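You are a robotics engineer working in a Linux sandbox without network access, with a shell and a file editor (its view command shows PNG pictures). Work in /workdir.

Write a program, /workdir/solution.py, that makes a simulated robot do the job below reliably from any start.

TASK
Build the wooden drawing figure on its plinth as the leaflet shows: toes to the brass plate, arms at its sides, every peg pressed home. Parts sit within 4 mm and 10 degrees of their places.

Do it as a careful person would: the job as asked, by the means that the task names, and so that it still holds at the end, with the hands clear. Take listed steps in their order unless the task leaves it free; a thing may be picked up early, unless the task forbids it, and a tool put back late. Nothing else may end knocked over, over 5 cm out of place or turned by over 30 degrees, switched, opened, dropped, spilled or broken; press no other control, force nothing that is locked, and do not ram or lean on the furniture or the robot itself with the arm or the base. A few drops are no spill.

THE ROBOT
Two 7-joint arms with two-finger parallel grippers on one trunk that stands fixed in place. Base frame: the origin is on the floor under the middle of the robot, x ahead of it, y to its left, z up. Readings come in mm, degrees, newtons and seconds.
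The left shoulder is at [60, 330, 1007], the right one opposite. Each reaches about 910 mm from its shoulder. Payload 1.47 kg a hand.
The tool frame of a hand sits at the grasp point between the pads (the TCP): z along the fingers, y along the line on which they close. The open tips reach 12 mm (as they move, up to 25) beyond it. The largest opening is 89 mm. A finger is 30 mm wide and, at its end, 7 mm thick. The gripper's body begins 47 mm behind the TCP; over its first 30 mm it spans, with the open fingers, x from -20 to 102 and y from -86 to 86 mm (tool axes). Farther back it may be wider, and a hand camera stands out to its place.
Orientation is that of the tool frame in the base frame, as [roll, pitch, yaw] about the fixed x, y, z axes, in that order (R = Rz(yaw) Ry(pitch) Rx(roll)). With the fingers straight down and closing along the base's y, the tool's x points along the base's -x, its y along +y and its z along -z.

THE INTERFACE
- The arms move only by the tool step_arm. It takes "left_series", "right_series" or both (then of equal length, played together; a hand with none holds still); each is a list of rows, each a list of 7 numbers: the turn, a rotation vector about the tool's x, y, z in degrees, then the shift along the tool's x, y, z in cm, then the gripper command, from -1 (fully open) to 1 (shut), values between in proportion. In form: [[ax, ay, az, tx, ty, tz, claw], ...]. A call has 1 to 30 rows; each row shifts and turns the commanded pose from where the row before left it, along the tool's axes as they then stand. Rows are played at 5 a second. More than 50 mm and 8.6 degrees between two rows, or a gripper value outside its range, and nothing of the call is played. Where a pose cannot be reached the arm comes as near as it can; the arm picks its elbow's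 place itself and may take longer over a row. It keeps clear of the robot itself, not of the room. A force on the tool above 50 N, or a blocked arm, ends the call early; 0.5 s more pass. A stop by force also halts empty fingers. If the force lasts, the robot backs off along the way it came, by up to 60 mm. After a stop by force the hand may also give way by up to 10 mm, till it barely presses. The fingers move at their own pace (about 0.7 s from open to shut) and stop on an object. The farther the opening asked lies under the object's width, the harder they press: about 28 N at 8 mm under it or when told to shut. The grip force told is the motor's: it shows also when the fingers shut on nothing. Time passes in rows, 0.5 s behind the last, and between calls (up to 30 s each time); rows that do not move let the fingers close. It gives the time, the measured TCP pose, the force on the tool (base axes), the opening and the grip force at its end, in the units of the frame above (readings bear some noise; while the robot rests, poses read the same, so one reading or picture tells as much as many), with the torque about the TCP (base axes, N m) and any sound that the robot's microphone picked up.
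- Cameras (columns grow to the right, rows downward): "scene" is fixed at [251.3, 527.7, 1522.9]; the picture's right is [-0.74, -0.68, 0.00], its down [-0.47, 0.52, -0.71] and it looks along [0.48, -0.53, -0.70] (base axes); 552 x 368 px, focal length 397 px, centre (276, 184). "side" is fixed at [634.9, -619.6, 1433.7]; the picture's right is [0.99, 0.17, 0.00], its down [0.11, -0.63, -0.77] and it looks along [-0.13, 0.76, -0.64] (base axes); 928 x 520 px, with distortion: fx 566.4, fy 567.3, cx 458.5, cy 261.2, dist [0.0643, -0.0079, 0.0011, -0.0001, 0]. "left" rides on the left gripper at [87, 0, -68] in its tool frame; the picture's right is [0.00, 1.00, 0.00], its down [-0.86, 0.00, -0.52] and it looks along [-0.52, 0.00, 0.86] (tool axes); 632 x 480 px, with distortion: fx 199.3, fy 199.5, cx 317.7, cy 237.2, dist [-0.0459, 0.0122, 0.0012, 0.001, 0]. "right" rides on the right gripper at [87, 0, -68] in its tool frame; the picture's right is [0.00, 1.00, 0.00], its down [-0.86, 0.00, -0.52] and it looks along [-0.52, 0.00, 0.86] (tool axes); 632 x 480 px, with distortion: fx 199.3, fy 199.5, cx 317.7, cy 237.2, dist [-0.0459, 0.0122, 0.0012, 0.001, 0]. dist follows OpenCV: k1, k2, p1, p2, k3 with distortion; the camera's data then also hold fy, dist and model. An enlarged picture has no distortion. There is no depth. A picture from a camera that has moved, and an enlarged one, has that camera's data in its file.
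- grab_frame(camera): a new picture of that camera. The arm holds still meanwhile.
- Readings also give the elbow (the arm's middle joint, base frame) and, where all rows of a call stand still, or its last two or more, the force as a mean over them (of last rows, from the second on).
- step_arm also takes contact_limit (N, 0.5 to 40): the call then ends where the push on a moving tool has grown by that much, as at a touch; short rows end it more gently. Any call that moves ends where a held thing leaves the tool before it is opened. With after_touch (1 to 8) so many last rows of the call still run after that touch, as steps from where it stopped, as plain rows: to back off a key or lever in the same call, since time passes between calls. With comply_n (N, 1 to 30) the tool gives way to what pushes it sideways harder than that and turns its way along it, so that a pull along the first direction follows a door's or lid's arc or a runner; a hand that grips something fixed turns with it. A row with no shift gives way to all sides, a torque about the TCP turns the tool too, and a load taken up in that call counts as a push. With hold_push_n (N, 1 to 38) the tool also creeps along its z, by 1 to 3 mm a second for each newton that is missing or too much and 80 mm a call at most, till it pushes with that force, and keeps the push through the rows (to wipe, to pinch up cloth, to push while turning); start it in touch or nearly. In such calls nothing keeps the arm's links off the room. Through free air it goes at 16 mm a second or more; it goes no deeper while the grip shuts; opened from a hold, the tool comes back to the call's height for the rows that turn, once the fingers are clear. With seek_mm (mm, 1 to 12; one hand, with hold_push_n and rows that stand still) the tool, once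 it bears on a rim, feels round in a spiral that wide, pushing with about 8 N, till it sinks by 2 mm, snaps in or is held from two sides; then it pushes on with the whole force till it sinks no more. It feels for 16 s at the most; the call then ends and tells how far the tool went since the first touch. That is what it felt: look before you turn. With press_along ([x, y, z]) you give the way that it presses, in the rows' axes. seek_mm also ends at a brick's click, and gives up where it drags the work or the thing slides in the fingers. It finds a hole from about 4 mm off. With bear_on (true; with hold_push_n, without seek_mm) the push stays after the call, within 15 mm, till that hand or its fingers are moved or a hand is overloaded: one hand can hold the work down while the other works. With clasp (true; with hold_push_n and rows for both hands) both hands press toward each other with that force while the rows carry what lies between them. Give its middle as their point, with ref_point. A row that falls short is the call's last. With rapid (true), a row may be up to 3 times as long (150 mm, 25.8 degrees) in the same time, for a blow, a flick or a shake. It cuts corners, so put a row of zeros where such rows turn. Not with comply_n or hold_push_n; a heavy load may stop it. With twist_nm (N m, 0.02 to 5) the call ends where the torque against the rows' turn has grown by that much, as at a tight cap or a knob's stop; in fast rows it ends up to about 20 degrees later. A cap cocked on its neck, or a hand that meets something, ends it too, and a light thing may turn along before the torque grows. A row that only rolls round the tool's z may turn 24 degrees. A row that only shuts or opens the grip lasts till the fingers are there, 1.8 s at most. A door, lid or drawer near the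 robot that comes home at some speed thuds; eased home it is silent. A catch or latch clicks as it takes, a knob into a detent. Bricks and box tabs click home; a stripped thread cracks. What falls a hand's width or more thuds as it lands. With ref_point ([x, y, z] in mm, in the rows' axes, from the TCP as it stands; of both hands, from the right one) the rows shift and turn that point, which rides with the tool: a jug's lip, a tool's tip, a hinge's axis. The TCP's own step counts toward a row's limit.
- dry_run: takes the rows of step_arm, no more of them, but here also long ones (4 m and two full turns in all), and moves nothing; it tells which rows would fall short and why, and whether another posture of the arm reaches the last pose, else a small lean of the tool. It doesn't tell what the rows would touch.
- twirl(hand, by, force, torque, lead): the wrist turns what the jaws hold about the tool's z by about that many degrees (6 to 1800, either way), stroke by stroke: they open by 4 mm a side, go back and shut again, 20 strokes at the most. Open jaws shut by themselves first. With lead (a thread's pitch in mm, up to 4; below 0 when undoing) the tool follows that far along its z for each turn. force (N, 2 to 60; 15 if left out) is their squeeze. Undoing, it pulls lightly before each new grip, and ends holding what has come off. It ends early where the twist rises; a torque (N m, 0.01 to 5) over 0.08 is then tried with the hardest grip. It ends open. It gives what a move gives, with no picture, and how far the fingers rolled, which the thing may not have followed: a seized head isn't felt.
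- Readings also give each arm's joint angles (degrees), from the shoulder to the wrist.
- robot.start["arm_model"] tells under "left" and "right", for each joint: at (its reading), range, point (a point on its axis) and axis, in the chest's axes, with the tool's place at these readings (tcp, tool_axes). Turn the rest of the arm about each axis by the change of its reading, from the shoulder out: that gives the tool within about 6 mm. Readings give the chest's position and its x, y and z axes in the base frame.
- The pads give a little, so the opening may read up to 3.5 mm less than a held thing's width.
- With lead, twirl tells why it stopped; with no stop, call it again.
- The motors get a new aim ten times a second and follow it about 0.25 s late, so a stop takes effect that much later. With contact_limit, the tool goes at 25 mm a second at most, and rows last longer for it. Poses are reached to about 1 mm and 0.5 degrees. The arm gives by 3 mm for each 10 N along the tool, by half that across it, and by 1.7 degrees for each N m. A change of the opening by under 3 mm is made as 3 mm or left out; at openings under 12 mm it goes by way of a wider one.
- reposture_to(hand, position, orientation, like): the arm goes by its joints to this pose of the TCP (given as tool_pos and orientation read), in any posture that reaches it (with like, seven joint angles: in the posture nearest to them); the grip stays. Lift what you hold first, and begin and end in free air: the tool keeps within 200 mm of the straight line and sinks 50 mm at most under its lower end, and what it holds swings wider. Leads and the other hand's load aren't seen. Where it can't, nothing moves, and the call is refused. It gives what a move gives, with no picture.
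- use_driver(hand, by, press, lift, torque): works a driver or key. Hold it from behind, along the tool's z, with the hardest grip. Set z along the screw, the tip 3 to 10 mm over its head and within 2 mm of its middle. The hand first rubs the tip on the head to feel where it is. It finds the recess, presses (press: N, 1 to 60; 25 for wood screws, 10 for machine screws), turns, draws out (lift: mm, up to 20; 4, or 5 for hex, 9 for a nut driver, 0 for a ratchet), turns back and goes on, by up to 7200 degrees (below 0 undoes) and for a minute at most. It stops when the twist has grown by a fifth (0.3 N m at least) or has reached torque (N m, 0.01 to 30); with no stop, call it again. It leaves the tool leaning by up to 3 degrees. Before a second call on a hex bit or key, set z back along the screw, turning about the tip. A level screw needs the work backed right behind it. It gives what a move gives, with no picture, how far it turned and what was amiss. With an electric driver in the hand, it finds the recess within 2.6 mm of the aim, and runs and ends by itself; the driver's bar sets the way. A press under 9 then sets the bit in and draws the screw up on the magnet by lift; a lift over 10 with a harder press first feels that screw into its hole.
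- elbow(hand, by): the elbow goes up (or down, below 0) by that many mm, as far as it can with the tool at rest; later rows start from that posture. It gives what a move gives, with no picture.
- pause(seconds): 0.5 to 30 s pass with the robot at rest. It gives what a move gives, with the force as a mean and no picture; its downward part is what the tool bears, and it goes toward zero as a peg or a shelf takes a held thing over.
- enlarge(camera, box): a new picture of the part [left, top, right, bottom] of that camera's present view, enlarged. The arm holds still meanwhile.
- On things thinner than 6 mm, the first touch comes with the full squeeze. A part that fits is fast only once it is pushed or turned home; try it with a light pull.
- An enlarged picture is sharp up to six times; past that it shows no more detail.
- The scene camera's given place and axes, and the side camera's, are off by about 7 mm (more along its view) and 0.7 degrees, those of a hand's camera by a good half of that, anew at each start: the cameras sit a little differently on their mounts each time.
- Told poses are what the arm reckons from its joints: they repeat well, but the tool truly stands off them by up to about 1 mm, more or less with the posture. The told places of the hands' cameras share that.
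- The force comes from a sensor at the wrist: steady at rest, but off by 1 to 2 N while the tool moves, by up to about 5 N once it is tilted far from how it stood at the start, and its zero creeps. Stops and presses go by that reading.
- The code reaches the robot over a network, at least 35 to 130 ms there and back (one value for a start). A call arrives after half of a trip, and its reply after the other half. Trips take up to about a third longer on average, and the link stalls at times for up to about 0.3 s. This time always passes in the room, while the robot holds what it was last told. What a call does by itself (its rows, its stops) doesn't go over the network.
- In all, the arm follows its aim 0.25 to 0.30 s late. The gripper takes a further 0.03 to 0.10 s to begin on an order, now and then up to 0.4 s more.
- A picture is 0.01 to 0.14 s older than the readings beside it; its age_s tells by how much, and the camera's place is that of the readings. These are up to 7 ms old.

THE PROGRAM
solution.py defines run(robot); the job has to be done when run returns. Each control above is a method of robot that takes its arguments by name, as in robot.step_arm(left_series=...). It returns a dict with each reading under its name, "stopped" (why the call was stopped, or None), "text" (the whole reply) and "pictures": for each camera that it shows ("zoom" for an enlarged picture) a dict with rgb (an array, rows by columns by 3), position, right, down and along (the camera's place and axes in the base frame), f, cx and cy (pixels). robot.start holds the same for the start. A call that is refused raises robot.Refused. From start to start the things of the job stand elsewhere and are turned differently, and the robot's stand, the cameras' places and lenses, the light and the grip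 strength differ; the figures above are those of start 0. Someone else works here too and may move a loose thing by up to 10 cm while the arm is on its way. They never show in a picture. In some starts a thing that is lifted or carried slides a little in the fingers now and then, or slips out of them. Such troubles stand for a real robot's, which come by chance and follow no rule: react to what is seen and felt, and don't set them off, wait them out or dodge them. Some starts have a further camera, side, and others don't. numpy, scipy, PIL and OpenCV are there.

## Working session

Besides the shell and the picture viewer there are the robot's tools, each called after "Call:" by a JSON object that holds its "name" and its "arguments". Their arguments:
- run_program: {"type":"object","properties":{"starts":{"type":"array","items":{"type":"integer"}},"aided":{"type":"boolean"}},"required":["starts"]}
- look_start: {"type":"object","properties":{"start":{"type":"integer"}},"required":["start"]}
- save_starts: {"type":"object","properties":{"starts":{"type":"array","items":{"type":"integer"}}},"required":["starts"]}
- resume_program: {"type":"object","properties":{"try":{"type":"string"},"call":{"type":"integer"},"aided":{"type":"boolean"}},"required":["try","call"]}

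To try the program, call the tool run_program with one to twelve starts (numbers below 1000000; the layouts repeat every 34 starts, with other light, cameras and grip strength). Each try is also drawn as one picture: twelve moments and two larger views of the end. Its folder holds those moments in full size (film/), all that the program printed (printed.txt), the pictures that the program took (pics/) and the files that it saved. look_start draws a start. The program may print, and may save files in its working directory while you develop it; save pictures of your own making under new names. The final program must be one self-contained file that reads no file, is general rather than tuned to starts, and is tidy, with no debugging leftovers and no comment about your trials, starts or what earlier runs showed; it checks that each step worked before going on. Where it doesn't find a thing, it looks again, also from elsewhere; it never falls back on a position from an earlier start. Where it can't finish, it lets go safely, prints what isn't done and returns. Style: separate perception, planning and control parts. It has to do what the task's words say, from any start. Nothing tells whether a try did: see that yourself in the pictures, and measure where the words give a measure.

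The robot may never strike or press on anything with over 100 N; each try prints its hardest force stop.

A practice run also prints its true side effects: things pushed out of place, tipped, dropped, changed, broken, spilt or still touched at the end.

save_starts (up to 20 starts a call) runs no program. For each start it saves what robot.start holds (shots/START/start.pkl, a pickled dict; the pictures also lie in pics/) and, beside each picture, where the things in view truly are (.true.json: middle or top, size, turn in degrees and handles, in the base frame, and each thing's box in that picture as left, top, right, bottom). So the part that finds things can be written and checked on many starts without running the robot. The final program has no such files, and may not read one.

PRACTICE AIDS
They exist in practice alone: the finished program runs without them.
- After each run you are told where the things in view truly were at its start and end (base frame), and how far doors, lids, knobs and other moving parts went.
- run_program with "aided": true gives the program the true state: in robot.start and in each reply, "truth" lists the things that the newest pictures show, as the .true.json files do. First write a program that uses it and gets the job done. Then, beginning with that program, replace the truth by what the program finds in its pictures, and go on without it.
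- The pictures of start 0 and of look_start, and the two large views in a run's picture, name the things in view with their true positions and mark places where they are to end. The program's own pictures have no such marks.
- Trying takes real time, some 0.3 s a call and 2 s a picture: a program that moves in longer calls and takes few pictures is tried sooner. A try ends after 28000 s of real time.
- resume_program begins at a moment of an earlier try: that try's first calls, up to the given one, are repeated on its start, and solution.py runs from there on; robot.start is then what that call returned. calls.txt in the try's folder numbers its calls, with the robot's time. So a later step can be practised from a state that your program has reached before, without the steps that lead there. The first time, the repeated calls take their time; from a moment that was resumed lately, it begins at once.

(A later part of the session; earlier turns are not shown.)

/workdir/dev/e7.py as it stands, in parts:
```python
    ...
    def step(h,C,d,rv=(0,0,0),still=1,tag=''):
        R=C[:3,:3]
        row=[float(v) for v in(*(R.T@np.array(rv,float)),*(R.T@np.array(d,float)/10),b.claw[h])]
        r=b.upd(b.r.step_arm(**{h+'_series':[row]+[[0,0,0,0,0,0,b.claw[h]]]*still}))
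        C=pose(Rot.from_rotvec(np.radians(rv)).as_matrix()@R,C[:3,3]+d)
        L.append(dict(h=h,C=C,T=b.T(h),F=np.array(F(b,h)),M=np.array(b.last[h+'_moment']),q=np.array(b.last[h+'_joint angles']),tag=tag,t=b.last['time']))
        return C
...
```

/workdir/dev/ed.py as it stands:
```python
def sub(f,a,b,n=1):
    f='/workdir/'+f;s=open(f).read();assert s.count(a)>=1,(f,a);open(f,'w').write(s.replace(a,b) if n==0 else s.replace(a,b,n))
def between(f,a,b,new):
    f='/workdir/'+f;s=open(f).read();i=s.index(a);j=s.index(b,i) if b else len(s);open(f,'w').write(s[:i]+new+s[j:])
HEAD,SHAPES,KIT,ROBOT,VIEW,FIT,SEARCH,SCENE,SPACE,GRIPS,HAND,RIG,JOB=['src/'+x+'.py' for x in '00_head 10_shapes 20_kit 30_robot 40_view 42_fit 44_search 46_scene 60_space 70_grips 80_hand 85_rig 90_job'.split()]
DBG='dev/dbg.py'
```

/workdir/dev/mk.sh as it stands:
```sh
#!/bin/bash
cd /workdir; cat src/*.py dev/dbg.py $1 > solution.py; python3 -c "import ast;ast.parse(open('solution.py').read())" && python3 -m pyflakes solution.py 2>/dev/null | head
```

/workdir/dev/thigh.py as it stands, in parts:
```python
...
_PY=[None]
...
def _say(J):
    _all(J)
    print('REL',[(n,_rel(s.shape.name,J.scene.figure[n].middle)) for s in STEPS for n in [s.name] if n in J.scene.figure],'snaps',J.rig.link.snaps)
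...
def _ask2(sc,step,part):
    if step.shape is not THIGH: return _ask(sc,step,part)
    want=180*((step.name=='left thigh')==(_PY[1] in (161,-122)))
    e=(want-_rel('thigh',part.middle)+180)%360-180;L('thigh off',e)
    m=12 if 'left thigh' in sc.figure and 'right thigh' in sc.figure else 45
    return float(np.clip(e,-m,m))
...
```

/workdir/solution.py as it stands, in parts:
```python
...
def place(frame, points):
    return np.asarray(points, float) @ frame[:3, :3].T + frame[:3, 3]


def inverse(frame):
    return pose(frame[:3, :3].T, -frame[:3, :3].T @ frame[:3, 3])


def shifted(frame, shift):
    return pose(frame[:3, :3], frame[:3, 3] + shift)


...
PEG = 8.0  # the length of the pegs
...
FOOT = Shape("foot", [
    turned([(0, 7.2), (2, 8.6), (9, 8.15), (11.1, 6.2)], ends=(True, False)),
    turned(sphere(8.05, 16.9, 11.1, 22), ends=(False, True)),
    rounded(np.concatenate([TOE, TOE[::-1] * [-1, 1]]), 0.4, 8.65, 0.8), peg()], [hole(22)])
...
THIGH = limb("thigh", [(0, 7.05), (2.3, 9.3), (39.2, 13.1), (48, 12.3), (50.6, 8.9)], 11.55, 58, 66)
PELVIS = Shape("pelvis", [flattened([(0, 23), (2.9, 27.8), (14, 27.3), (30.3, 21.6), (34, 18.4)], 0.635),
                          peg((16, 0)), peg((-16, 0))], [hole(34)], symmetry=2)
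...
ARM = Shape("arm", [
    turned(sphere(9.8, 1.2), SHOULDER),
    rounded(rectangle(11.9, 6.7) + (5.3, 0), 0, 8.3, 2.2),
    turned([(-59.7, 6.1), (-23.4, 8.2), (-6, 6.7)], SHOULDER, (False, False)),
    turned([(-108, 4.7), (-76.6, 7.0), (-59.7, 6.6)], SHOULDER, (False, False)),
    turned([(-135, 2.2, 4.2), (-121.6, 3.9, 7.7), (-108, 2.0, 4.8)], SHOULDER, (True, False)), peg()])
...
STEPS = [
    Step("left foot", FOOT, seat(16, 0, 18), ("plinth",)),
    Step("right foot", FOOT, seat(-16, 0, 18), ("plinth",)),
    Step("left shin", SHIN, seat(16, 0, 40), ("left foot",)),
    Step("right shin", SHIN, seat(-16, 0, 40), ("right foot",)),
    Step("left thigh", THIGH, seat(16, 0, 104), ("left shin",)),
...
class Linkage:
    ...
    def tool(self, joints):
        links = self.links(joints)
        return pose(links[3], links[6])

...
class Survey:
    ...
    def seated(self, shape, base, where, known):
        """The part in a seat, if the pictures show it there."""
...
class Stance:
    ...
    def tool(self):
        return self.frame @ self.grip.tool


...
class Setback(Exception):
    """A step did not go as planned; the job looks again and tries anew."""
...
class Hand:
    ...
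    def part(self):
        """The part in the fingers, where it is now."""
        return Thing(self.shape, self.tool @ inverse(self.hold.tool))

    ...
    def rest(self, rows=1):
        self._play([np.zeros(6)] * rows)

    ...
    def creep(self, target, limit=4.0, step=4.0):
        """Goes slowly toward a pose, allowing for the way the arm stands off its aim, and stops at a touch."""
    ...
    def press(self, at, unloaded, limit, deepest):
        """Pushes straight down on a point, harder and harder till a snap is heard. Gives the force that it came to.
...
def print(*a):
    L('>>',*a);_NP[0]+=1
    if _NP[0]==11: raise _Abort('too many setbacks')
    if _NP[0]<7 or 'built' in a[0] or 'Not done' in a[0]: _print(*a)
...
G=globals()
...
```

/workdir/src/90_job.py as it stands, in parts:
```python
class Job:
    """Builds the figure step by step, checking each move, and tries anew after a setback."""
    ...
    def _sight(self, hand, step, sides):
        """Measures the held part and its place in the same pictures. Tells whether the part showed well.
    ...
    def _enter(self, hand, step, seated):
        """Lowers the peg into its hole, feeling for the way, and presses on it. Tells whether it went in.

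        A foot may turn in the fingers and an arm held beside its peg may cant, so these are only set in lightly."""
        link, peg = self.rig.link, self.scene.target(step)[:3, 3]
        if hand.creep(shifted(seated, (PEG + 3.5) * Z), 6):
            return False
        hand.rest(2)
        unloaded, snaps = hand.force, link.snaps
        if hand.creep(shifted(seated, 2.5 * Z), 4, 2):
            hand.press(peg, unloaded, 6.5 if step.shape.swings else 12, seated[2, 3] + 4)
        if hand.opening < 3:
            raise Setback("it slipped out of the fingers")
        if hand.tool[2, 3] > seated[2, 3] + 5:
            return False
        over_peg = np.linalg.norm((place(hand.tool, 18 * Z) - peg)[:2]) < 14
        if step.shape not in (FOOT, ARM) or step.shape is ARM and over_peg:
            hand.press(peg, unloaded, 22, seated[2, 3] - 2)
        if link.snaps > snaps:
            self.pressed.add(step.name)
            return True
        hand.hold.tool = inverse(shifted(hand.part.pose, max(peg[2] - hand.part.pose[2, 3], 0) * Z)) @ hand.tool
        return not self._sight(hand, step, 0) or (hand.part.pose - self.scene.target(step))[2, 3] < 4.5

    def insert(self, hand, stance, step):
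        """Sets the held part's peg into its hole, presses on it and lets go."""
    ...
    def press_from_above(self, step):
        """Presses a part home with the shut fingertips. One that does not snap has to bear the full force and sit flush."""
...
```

Call:
{"name": "run_program", "arguments": {"starts": [3020,3002,3004,3006], "aided": true}}

```text
start 3020: the program ran to its end; ended at 2055 s after 1752 calls; force stops 0; side effects: none; picture: runs/068_start3020/film.png
truly, at the start (base frame, mm): figure plinth middle [543.0, 47.0, 749.0], turned 161.0 degrees; wooden pelvis middle [578.0, -106.0, 770.0], turned -91.0 degrees; wooden arm middle [644.0, -118.0, 840.0], turned 89.0 degrees; wooden arm middle [642.0, -177.0, 840.0], turned -91.0 degrees; wooden foot middle [597.0, 330.0, 749.0], turned -146.0 degrees; wooden shin middle [565.0, 270.0, 785.0], turned -90.0 degrees; wooden thigh middle [677.0, 281.0, 767.0], turned 78.0 degrees; wooden foot middle [463.0, 171.0, 749.0], turned 152.0 degrees; wooden shin middle [620.0, 190.0, 785.0], turned -90.0 degrees; wooden thigh middle [565.0, 190.0, 786.0], turned -90.0 degrees; waist ball middle [481.0, -95.0, 755.0], turned 164.0 degrees; wooden chest piece middle [621.0, -251.0, 763.0], turned -162.0 degrees; wooden neck middle [519.0, -145.0, 760.0], turned -91.0 degrees; wooden head middle [518.0, -200.0, 771.0], turned -91.0 degrees; leg board middle [565.0, 230.0, 748.0], turned -90.0 degrees; figure leaflet middle [782.0, 230.0, 873.0], turned -90.0 degrees
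truly, at the end (base frame, mm): figure plinth middle [543.0, 48.0, 749.0], turned 161.0 degrees; wooden pelvis middle [543.0, 47.0, 923.0], turned -19.0 degrees; wooden arm middle [644.0, -118.0, 840.0], turned 89.0 degrees; wooden arm middle [642.0, -177.0, 840.0], turned -91.0 degrees; wooden foot middle [531.0, 63.0, 765.0], turned 161.0 degrees; wooden shin middle [558.0, 42.0, 808.0], turned -109.0 degrees; wooden thigh middle [528.0, 53.0, 873.0], turned -19.0 degrees; wooden foot middle [562.0, 52.0, 765.0], turned 161.0 degrees; wooden shin middle [528.0, 53.0, 808.0], turned -49.0 degrees; wooden thigh middle [558.0, 42.0, 873.0], turned 160.0 degrees; waist ball middle [481.0, -95.0, 755.0], turned 164.0 degrees; wooden chest piece middle [621.0, -251.0, 763.0], turned -162.0 degrees; wooden neck middle [519.0, -145.0, 760.0], turned -91.0 degrees; wooden head middle [518.0, -200.0, 771.0], turned -91.0 degrees; trunk board middle [577.0, -146.0, 821.0], turned -91.0 degrees; leg board middle [565.0, 230.0, 748.0], turned -90.0 degrees
REL [('left foot', 0.0), ('right foot', 0.0), ('left shin', 150.0), ('right shin', 90.0), ('left thigh', -180.0), ('right thigh', -1.0), ('pelvis', -180.0)] snaps 6

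start 3002: the program ran to its end; ended at 1120 s after 849 calls; force stops 0; side effects: none; picture: runs/068_start3002/film.png
truly, at the start (base frame, mm): figure plinth middle [646.0, -21.0, 749.0], turned -122.0 degrees; wooden pelvis middle [615.0, -160.0, 770.0], turned -90.0 degrees; wooden arm middle [681.0, -170.0, 840.0], turned 90.0 degrees; wooden arm middle [681.0, -230.0, 840.0], turned -90.0 degrees; wooden foot middle [556.0, 220.0, 764.0], turned -90.0 degrees; wooden shin middle [515.0, 262.0, 749.0], turned 130.0 degrees; wooden thigh middle [670.0, 220.0, 786.0], turned -90.0 degrees; wooden foot middle [556.0, 140.0, 764.0], turned -90.0 degrees; wooden shin middle [531.0, 82.0, 749.0], turned -142.0 degrees; wooden thigh middle [615.0, 140.0, 786.0], turned -90.0 degrees; waist ball middle [557.0, -145.0, 763.0], turned -90.0 degrees; wooden chest piece middle [650.0, -307.0, 756.0], turned -83.0 degrees; wooden neck middle [557.0, -200.0, 760.0], turned -90.0 degrees; wooden head middle [557.0, -255.0, 771.0], turned -90.0 degrees; trunk board middle [615.0, -200.0, 821.0], turned -90.0 degrees; leg board middle [615.0, 180.0, 748.0], turned -90.0 degrees
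truly, at the end (base frame, mm): figure plinth middle [646.0, -21.0, 749.0], turned -122.0 degrees; wooden pelvis middle [646.0, -21.0, 923.0], turned 58.0 degrees; wooden arm middle [681.0, -171.0, 840.0], turned 90.0 degrees; wooden arm middle [681.0, -230.0, 840.0], turned -90.0 degrees; wooden foot middle [645.0, -2.0, 765.0], turned -120.0 degrees; wooden shin middle [654.0, -7.0, 808.0], turned -121.0 degrees; wooden thigh middle [637.0, -35.0, 873.0], turned 56.0 degrees; wooden foot middle [629.0, -29.0, 765.0], turned -124.0 degrees; wooden shin middle [637.0, -35.0, 808.0], turned -105.0 degrees; wooden thigh middle [654.0, -7.0, 873.0], turned -122.0 degrees; waist ball middle [557.0, -145.0, 763.0], turned -90.0 degrees; wooden chest piece middle [650.0, -307.0, 756.0], turned -83.0 degrees; wooden neck middle [557.0, -200.0, 760.0], turned -90.0 degrees; wooden head middle [557.0, -255.0, 771.0], turned -90.0 degrees; leg board middle [615.0, 180.0, 748.0], turned -90.0 degrees; figure leaflet middle [832.0, 180.0, 873.0], turned -90.0 degrees
shin: the left arm was held up: stopped (left hand): the held thing left the tool; the commanded pose is now the measured one
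REL [('left foot', -2.0), ('right foot', 2.0), ('left shin', 17.0), ('right shin', 1.0), ('left thigh', 178.0), ('right thigh', -1.0), ('pelvis', -180.0)] snaps 6

start 3004: the program ran to its end; ended at 1204 s after 955 calls; force stops 0; side effects: none; picture: runs/068_start3004/film.png
truly, at the start (base frame, mm): figure plinth middle [693.0, 40.0, 749.0], turned -159.0 degrees; wooden pelvis middle [715.0, -110.0, 770.0], turned -90.0 degrees; wooden arm middle [781.0, -120.0, 840.0], turned 90.0 degrees; wooden arm middle [781.0, -180.0, 840.0], turned -90.0 degrees; wooden foot middle [634.0, 346.0, 749.0], turned 52.0 degrees; wooden shin middle [698.0, 279.0, 785.0], turned -85.0 degrees; wooden thigh middle [753.0, 285.0, 786.0], turned -85.0 degrees; wooden foot middle [604.0, 206.0, 749.0], turned -42.0 degrees; wooden shin middle [634.0, 136.0, 749.0], turned -64.0 degrees; wooden thigh middle [594.0, 294.0, 752.0], turned 164.0 degrees; waist ball middle [657.0, -95.0, 763.0], turned -90.0 degrees; wooden chest piece middle [802.0, -264.0, 755.0], turned -105.0 degrees; wooden neck middle [615.0, -166.0, 747.0], turned -99.0 degrees; wooden head middle [657.0, -205.0, 771.0], turned -90.0 degrees; trunk board middle [715.0, -150.0, 821.0], turned -90.0 degrees
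truly, at the end (base frame, mm): figure plinth middle [693.0, 40.0, 749.0], turned -159.0 degrees; wooden pelvis middle [693.0, 40.0, 923.0], turned -159.0 degrees; wooden arm middle [781.0, -120.0, 840.0], turned 90.0 degrees; wooden arm middle [781.0, -180.0, 840.0], turned -90.0 degrees; wooden foot middle [704.0, 55.0, 765.0], turned -159.0 degrees; wooden shin middle [708.0, 45.0, 808.0], turned -98.0 degrees; wooden thigh middle [708.0, 45.0, 873.0], turned 21.0 degrees; wooden foot middle [674.0, 44.0, 765.0], turned -159.0 degrees; wooden shin middle [678.0, 34.0, 808.0], turned 126.0 degrees; wooden thigh middle [678.0, 34.0, 873.0], turned -160.0 degrees; waist ball middle [657.0, -95.0, 763.0], turned -90.0 degrees; wooden chest piece middle [802.0, -264.0, 755.0], turned -105.0 degrees; wooden neck middle [615.0, -166.0, 747.0], turned -99.0 degrees; wooden head middle [657.0, -205.0, 771.0], turned -90.0 degrees; leg board middle [702.0, 240.0, 748.0], turned -85.0 degrees; trunk board middle [715.0, -150.0, 821.0], turned -90.0 degrees
REL [('left foot', 0.0), ('right foot', 0.0), ('left shin', -75.0), ('right shin', 61.0), ('left thigh', -1.0), ('right thigh', -180.0), ('pelvis', 0.0)] snaps 6

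start 3006: the program ran to its end; ended at 1054 s after 885 calls; force stops 0; side effects: none; picture: runs/068_start3006/film.png
truly, at the start (base frame, mm): figure plinth middle [609.0, -38.0, 749.0], turned -165.0 degrees; wooden pelvis middle [625.0, -173.0, 770.0], turned -86.0 degrees; wooden arm middle [691.0, -178.0, 840.0], turned 94.0 degrees; wooden arm middle [696.0, -237.0, 840.0], turned -86.0 degrees; wooden foot middle [551.0, 227.0, 764.0], turned -94.0 degrees; wooden shin middle [610.0, 223.0, 785.0], turned -94.0 degrees; wooden thigh middle [665.0, 220.0, 786.0], turned -94.0 degrees; wooden foot middle [546.0, 147.0, 764.0], turned -94.0 degrees; wooden shin middle [660.0, 140.0, 785.0], turned -94.0 degrees; wooden thigh middle [605.0, 143.0, 786.0], turned -94.0 degrees; waist ball middle [566.0, -162.0, 763.0], turned -86.0 degrees; wooden chest piece middle [631.0, -257.0, 784.0], turned -86.0 degrees; wooden neck middle [570.0, -217.0, 760.0], turned -86.0 degrees; wooden head middle [574.0, -272.0, 771.0], turned -86.0 degrees; leg board middle [607.0, 183.0, 748.0], turned -94.0 degrees; figure leaflet middle [832.0, 180.0, 873.0], turned -90.0 degrees
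truly, at the end (base frame, mm): figure plinth middle [609.0, -38.0, 749.0], turned -165.0 degrees; wooden pelvis middle [609.0, -38.0, 923.0], turned 15.0 degrees; wooden arm middle [692.0, -178.0, 840.0], turned 94.0 degrees; wooden arm middle [696.0, -237.0, 840.0], turned -86.0 degrees; wooden foot middle [621.0, -24.0, 765.0], turned -162.0 degrees; wooden shin middle [624.0, -34.0, 808.0], turned -121.0 degrees; wooden thigh middle [593.0, -42.0, 873.0], turned -175.0 degrees; wooden foot middle [591.0, -32.0, 765.0], turned -165.0 degrees; wooden shin middle [593.0, -42.0, 808.0], turned -45.0 degrees; wooden thigh middle [624.0, -34.0, 873.0], turned 15.0 degrees; waist ball middle [566.0, -162.0, 763.0], turned -86.0 degrees; wooden chest piece middle [631.0, -257.0, 784.0], turned -86.0 degrees; wooden neck middle [570.0, -217.0, 760.0], turned -86.0 degrees; wooden head middle [574.0, -272.0, 771.0], turned -86.0 degrees; leg board middle [607.0, 183.0, 748.0], turned -94.0 degrees; trunk board middle [628.0, -212.0, 821.0], turned -86.0 degrees
REL [('left foot', 0.0), ('right foot', 3.0), ('left shin', 120.0), ('right shin', 44.0), ('left thigh', -10.0), ('right thigh', -180.0), ('pelvis', -180.0)] snaps 6
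```

```bash
cd /workdir; python3 - <<'EOF'
exec(open('/workdir/dev/ed.py').read())
between(JOB,'    def _enter(self','    def insert(self','''    def _lower(self, hand, step, seated):
        """Lowers the peg, feeling for the way, and presses on it. Tells whether the tool came down far enough.

        A foot may turn in the fingers and an arm held beside its peg may cant, so these are only set in lightly."""
        link, peg = self.rig.link, self.scene.target(step)[:3, 3]
        if hand.creep(shifted(seated, (PEG + 3.5) * Z), 6):
            return False
        hand.rest(2)
        unloaded, snaps = hand.force, link.snaps
        if hand.creep(shifted(seated, 2.5 * Z), 4, 2) and link.snaps == snaps:
            hand.press(peg, unloaded, 6.5 if step.shape.swings else 12, seated[2, 3] + 4)
        if hand.opening < 3:
            raise Setback("it slipped out of the fingers")
        if hand.tool[2, 3] > seated[2, 3] + 5:
            return False
        over_peg = np.linalg.norm((place(hand.tool, 18 * Z) - peg)[:2]) < 14
        if link.snaps == snaps and (step.shape not in (FOOT, ARM) or step.shape is ARM and over_peg):
            hand.press(peg, unloaded, 22, seated[2, 3] - 2)
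        return True

    def _enter(self, hand, step, seated):
        """Tries to set the peg into its hole, and tells whether it went in: by its snap, else by the look of it."""
        snaps, target = self.rig.link.snaps, self.scene.target(step)
        came_down = self._lower(hand, step, seated)
        if self.rig.link.snaps > snaps:
            self.pressed.add(step.name)
            return True
        if not came_down:
            return False
        hand.hold.tool = inverse(shifted(hand.part.pose, max((target - hand.part.pose)[2, 3], 0) * Z)) @ hand.tool
        return not self._sight(hand, step, 0) or (hand.part.pose - self.scene.target(step))[2, 3] < 4.5

''')
EOF
grep -n "def _lower" -A40 src/90_job.py | tail -22
python3 - <<'EOF'
s=open('/workdir/dev/thigh.py').read()
s=s.replace("want=180*((step.name=='left thigh')==(_PY[1] in (161,-122)))","want=0")
s=s.replace("""    _say(J)
Job.run""","""    _say(J)
    st=[s for s in STEPS if s.shape is PELVIS][0];t0=top_of
    for x in (13,-13):
        G['top_of']=lambda sh:np.array([x,0,34.])
        try: J.press_from_above(st)
        except Setback as e: print(e)
        _say(J)
Job.run""")
open('/workdir/dev/thigh2.py','w').write(s)
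EOF
grep -n "def top_of" -A5 src/*.py
dev/mk.sh dev/thigh2.py; sed -i 's/step.shape not in (FOOT, ARM)/step.shape not in (FOOT, ARM, THIGH)/' solution.py; grep -c "(FOOT, ARM, THIGH)" solution.py; for r in runs/068*; do grep "press" $r/log.txt | tail -2 | cut -c1-200; done
```

```text
342-
343-    def _enter(self, hand, step, seated):
344-        """Tries to set the peg into its hole, and tells whether it went in: by its snap, else by the look of it."""
345-        snaps, target = self.rig.link.snaps, self.scene.target(step)
346-        came_down = self._lower(hand, step, seated)
347-        if self.rig.link.snaps > snaps:
348-            self.pressed.add(step.name)
349-            return True
350-        if not came_down:
351-            return False
352-        hand.hold.tool = inverse(shifted(hand.part.pose, max((target - hand.part.pose)[2, 3], 0) * Z)) @ hand.tool
353-        return not self._sight(hand, step, 0) or (hand.part.pose - self.scene.target(step))[2, 3] < 4.5
354-
355-    def insert(self, hand, stance, step):
356-        """Sets the held part's peg into its hole, presses on it and lets go."""
357-        rig, scene = self.rig, self.scene
358-        hover = shifted(stance.tool, doorstep(step.shape, stance.frame))
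359-        rig.come_over(hand.side, hover)
360-        if hand.creep(hover, 6, 5):
361-            self.lost = True
362-            raise Setback("it met something over the figure")
363-        for attempt, offset in enumerate(self.SEARCH):
src/70_grips.py:84:def top_of(shape):
src/70_grips.py-85-    """The point of a part's top that lies over its peg."""
src/70_grips.py-86-    entries, exits = np.array([hull.span(np.zeros(3), Z) for hull in shape.hulls]).T
src/70_grips.py-87-    return exits[entries < exits].max() * Z
src/70_grips.py-88-
src/70_grips.py-89-
1
1090 press 23 2.8:0 2.3:1 2.3:2 2.3:6 2.3:9 2.2:13 2.2:17 2.2:21 2.0:23 2.3:0 lat 0.7 off [-0.5 -0.3]
1119 press 34 4.8:3 4.7:7 4.8:11 4.8:16 4.7:20 4.7:24 4.7:29 4.7:34 4.9:2 lat 1.6 off [ 0.6 -0.1]
1170 press 19 3.2:0 2.2:0 2.2:2 2.0:6 1.9:11 2.0:15 1.9:19 -1.4:19 -1.2:1 lat 0.9 off [-0.4  0.5]
1202 press 33 4.5:0 3.7:2 3.7:6 3.6:10 3.6:14 3.6:18 3.5:21 3.4:26 3.3:29 3.4:33 3.7:1 lat 1.3 off [-0.7  0. ]
1028 press 23 2.4:1 2.3:2 2.2:6 2.2:10 2.2:15 2.1:18 1.9:23 2.0:1 lat 1.0 off [-0.2  0.2]
1052 press 33 4.2:3 4.1:8 4.1:11 4.1:16 4.0:20 4.0:24 4.0:28 4.0:33 4.2:1 lat 0.7 off [0.1 0.1]
2028 press 22 2.1:0 2.1:2 2.0:7 2.0:11 2.0:15 2.0:19 1.9:22 2.0:1 lat 0.8 off [-0.2 -0.3]
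2054 press 32 4.1:3 4.1:7 4.1:11 4.1:15 4.1:18 4.0:22 4.4:28 4.3:32 4.5:1 lat 1.4 off [-0.1 -0.8]
```

Call:
{"name": "run_program", "arguments": {"starts": [3002,3004], "aided": true}}

```text
start 3002: the program ran to its end; ended at 1059 s after 836 calls; force stops 0; side effects: none; picture: runs/069_start3002/film.png
truly, at the start (base frame, mm): figure plinth middle [646.0, -21.0, 749.0], turned -122.0 degrees; wooden pelvis middle [615.0, -160.0, 770.0], turned -90.0 degrees; wooden arm middle [681.0, -170.0, 840.0], turned 90.0 degrees; wooden arm middle [681.0, -230.0, 840.0], turned -90.0 degrees; wooden foot middle [556.0, 220.0, 764.0], turned -90.0 degrees; wooden shin middle [515.0, 262.0, 749.0], turned 130.0 degrees; wooden thigh middle [670.0, 220.0, 786.0], turned -90.0 degrees; wooden foot middle [556.0, 140.0, 764.0], turned -90.0 degrees; wooden shin middle [531.0, 82.0, 749.0], turned -142.0 degrees; wooden thigh middle [615.0, 140.0, 786.0], turned -90.0 degrees; waist ball middle [557.0, -145.0, 763.0], turned -90.0 degrees; wooden chest piece middle [650.0, -307.0, 756.0], turned -83.0 degrees; wooden neck middle [557.0, -200.0, 760.0], turned -90.0 degrees; wooden head middle [557.0, -255.0, 771.0], turned -90.0 degrees; trunk board middle [615.0, -200.0, 821.0], turned -90.0 degrees; leg board middle [615.0, 180.0, 748.0], turned -90.0 degrees
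truly, at the end (base frame, mm): figure plinth middle [646.0, -21.0, 749.0], turned -122.0 degrees; wooden pelvis middle [646.0, -21.0, 923.0], turned 58.0 degrees; wooden arm middle [681.0, -171.0, 840.0], turned 90.0 degrees; wooden arm middle [681.0, -230.0, 840.0], turned -90.0 degrees; wooden foot middle [645.0, -1.0, 765.0], turned -123.0 degrees; wooden shin middle [654.0, -7.0, 808.0], turned -122.0 degrees; wooden thigh middle [638.0, -34.0, 873.0], turned -121.0 degrees; wooden foot middle [628.0, -29.0, 765.0], turned -122.0 degrees; wooden shin middle [638.0, -34.0, 808.0], turned -144.0 degrees; wooden thigh middle [654.0, -7.0, 873.0], turned -135.0 degrees; waist ball middle [557.0, -145.0, 763.0], turned -90.0 degrees; wooden chest piece middle [650.0, -307.0, 756.0], turned -83.0 degrees; wooden neck middle [557.0, -200.0, 760.0], turned -90.0 degrees; wooden head middle [557.0, -255.0, 771.0], turned -90.0 degrees; leg board middle [615.0, 180.0, 748.0], turned -90.0 degrees; figure leaflet middle [832.0, 180.0, 873.0], turned -90.0 degrees
thigh: it does not stand in its place
REL [('left foot', 0.0), ('right foot', -1.0), ('left shin', -22.0), ('right shin', 0.0), ('left thigh', 1.0), ('right thigh', -13.0), ('pelvis', -180.0)] snaps 6
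REL [('left foot', 0.0), ('right foot', -1.0), ('left shin', -22.0), ('right shin', 0.0), ('left thigh', 1.0), ('right thigh', -13.0), ('pelvis', -180.0)] snaps 6
REL [('left foot', 0.0), ('right foot', -1.0), ('left shin', -22.0), ('right shin', 0.0), ('left thigh', 1.0), ('right thigh', -13.0), ('pelvis', -180.0)] snaps 6

start 3004: the program ran to its end; ended at 1188 s after 971 calls; force stops 0; side effects: none; picture: runs/069_start3004/film.png
truly, at the start (base frame, mm): figure plinth middle [693.0, 40.0, 749.0], turned -159.0 degrees; wooden pelvis middle [715.0, -110.0, 770.0], turned -90.0 degrees; wooden arm middle [781.0, -120.0, 840.0], turned 90.0 degrees; wooden arm middle [781.0, -180.0, 840.0], turned -90.0 degrees; wooden foot middle [634.0, 346.0, 749.0], turned 52.0 degrees; wooden shin middle [698.0, 279.0, 785.0], turned -85.0 degrees; wooden thigh middle [753.0, 285.0, 786.0], turned -85.0 degrees; wooden foot middle [604.0, 206.0, 749.0], turned -42.0 degrees; wooden shin middle [634.0, 136.0, 749.0], turned -64.0 degrees; wooden thigh middle [594.0, 294.0, 752.0], turned 164.0 degrees; waist ball middle [657.0, -95.0, 763.0], turned -90.0 degrees; wooden chest piece middle [802.0, -264.0, 755.0], turned -105.0 degrees; wooden neck middle [615.0, -166.0, 747.0], turned -99.0 degrees; wooden head middle [657.0, -205.0, 771.0], turned -90.0 degrees; trunk board middle [715.0, -150.0, 821.0], turned -90.0 degrees
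truly, at the end (base frame, mm): figure plinth middle [693.0, 40.0, 749.0], turned -159.0 degrees; wooden pelvis middle [693.0, 40.0, 923.0], turned -159.0 degrees; wooden arm middle [781.0, -120.0, 840.0], turned 90.0 degrees; wooden arm middle [781.0, -179.0, 840.0], turned -90.0 degrees; wooden foot middle [705.0, 56.0, 765.0], turned -163.0 degrees; wooden shin middle [708.0, 45.0, 808.0], turned -99.0 degrees; wooden thigh middle [708.0, 45.0, 873.0], turned -159.0 degrees; wooden foot middle [674.0, 44.0, 765.0], turned -160.0 degrees; wooden shin middle [678.0, 34.0, 808.0], turned 156.0 degrees; wooden thigh middle [678.0, 34.0, 873.0], turned -160.0 degrees; waist ball middle [657.0, -95.0, 763.0], turned -90.0 degrees; wooden chest piece middle [802.0, -264.0, 755.0], turned -104.0 degrees; wooden neck middle [615.0, -166.0, 747.0], turned -99.0 degrees; wooden head middle [657.0, -205.0, 771.0], turned -90.0 degrees; leg board middle [702.0, 239.0, 748.0], turned -85.0 degrees; trunk board middle [715.0, -150.0, 821.0], turned -90.0 degrees
REL [('left foot', -1.0), ('right foot', -4.0), ('left shin', -45.0), ('right shin', 60.0), ('left thigh', -1.0), ('right thigh', 0.0), ('pelvis', 0.0)] snaps 6
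REL [('left foot', -1.0), ('right foot', -4.0), ('left shin', -45.0), ('right shin', 60.0), ('left thigh', -1.0), ('right thigh', 0.0), ('pelvis', 0.0)] snaps 6
REL [('left foot', -1.0), ('right foot', -4.0), ('left shin', -45.0), ('right shin', 60.0), ('left thigh', -1.0), ('right thigh', 0.0), ('pelvis', 0.0)] snaps 6
```

```bash
cd /workdir; cat src/*.py > solution.py; cp solution.py final/v7.py; python3 -m pyflakes solution.py; diff final/v6.py final/v7.py
```

```text
2624,2625c2624,2625
<     def _enter(self, hand, step, seated):
<         """Lowers the peg into its hole, feeling for the way, and presses on it. Tells whether it went in.
---
>     def _lower(self, hand, step, seated):
>         """Lowers the peg, feeling for the way, and presses on it. Tells whether the tool came down far enough.
2633c2633
<         if hand.creep(shifted(seated, 2.5 * Z), 4, 2):
---
>         if hand.creep(shifted(seated, 2.5 * Z), 4, 2) and link.snaps == snaps:
2640c2640
<         if step.shape not in (FOOT, ARM) or step.shape is ARM and over_peg:
---
>         if link.snaps == snaps and (step.shape not in (FOOT, ARM) or step.shape is ARM and over_peg):
2642c2642,2648
<         if link.snaps > snaps:
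---
>         return True
> 
>     def _enter(self, hand, step, seated):
>         """Tries to set the peg into its hole, and tells whether it went in: by its snap, else by the look of it."""
>         snaps, target = self.rig.link.snaps, self.scene.target(step)
>         came_down = self._lower(hand, step, seated)
>         if self.rig.link.snaps > snaps:
2645c2651,2653
<         hand.hold.tool = inverse(shifted(hand.part.pose, max(peg[2] - hand.part.pose[2, 3], 0) * Z)) @ hand.tool
---
>         if not came_down:
>             return False
>         hand.hold.tool = inverse(shifted(hand.part.pose, max((target - hand.part.pose)[2, 3], 0) * Z)) @ hand.tool
python3.13: No module named pyflakes
```

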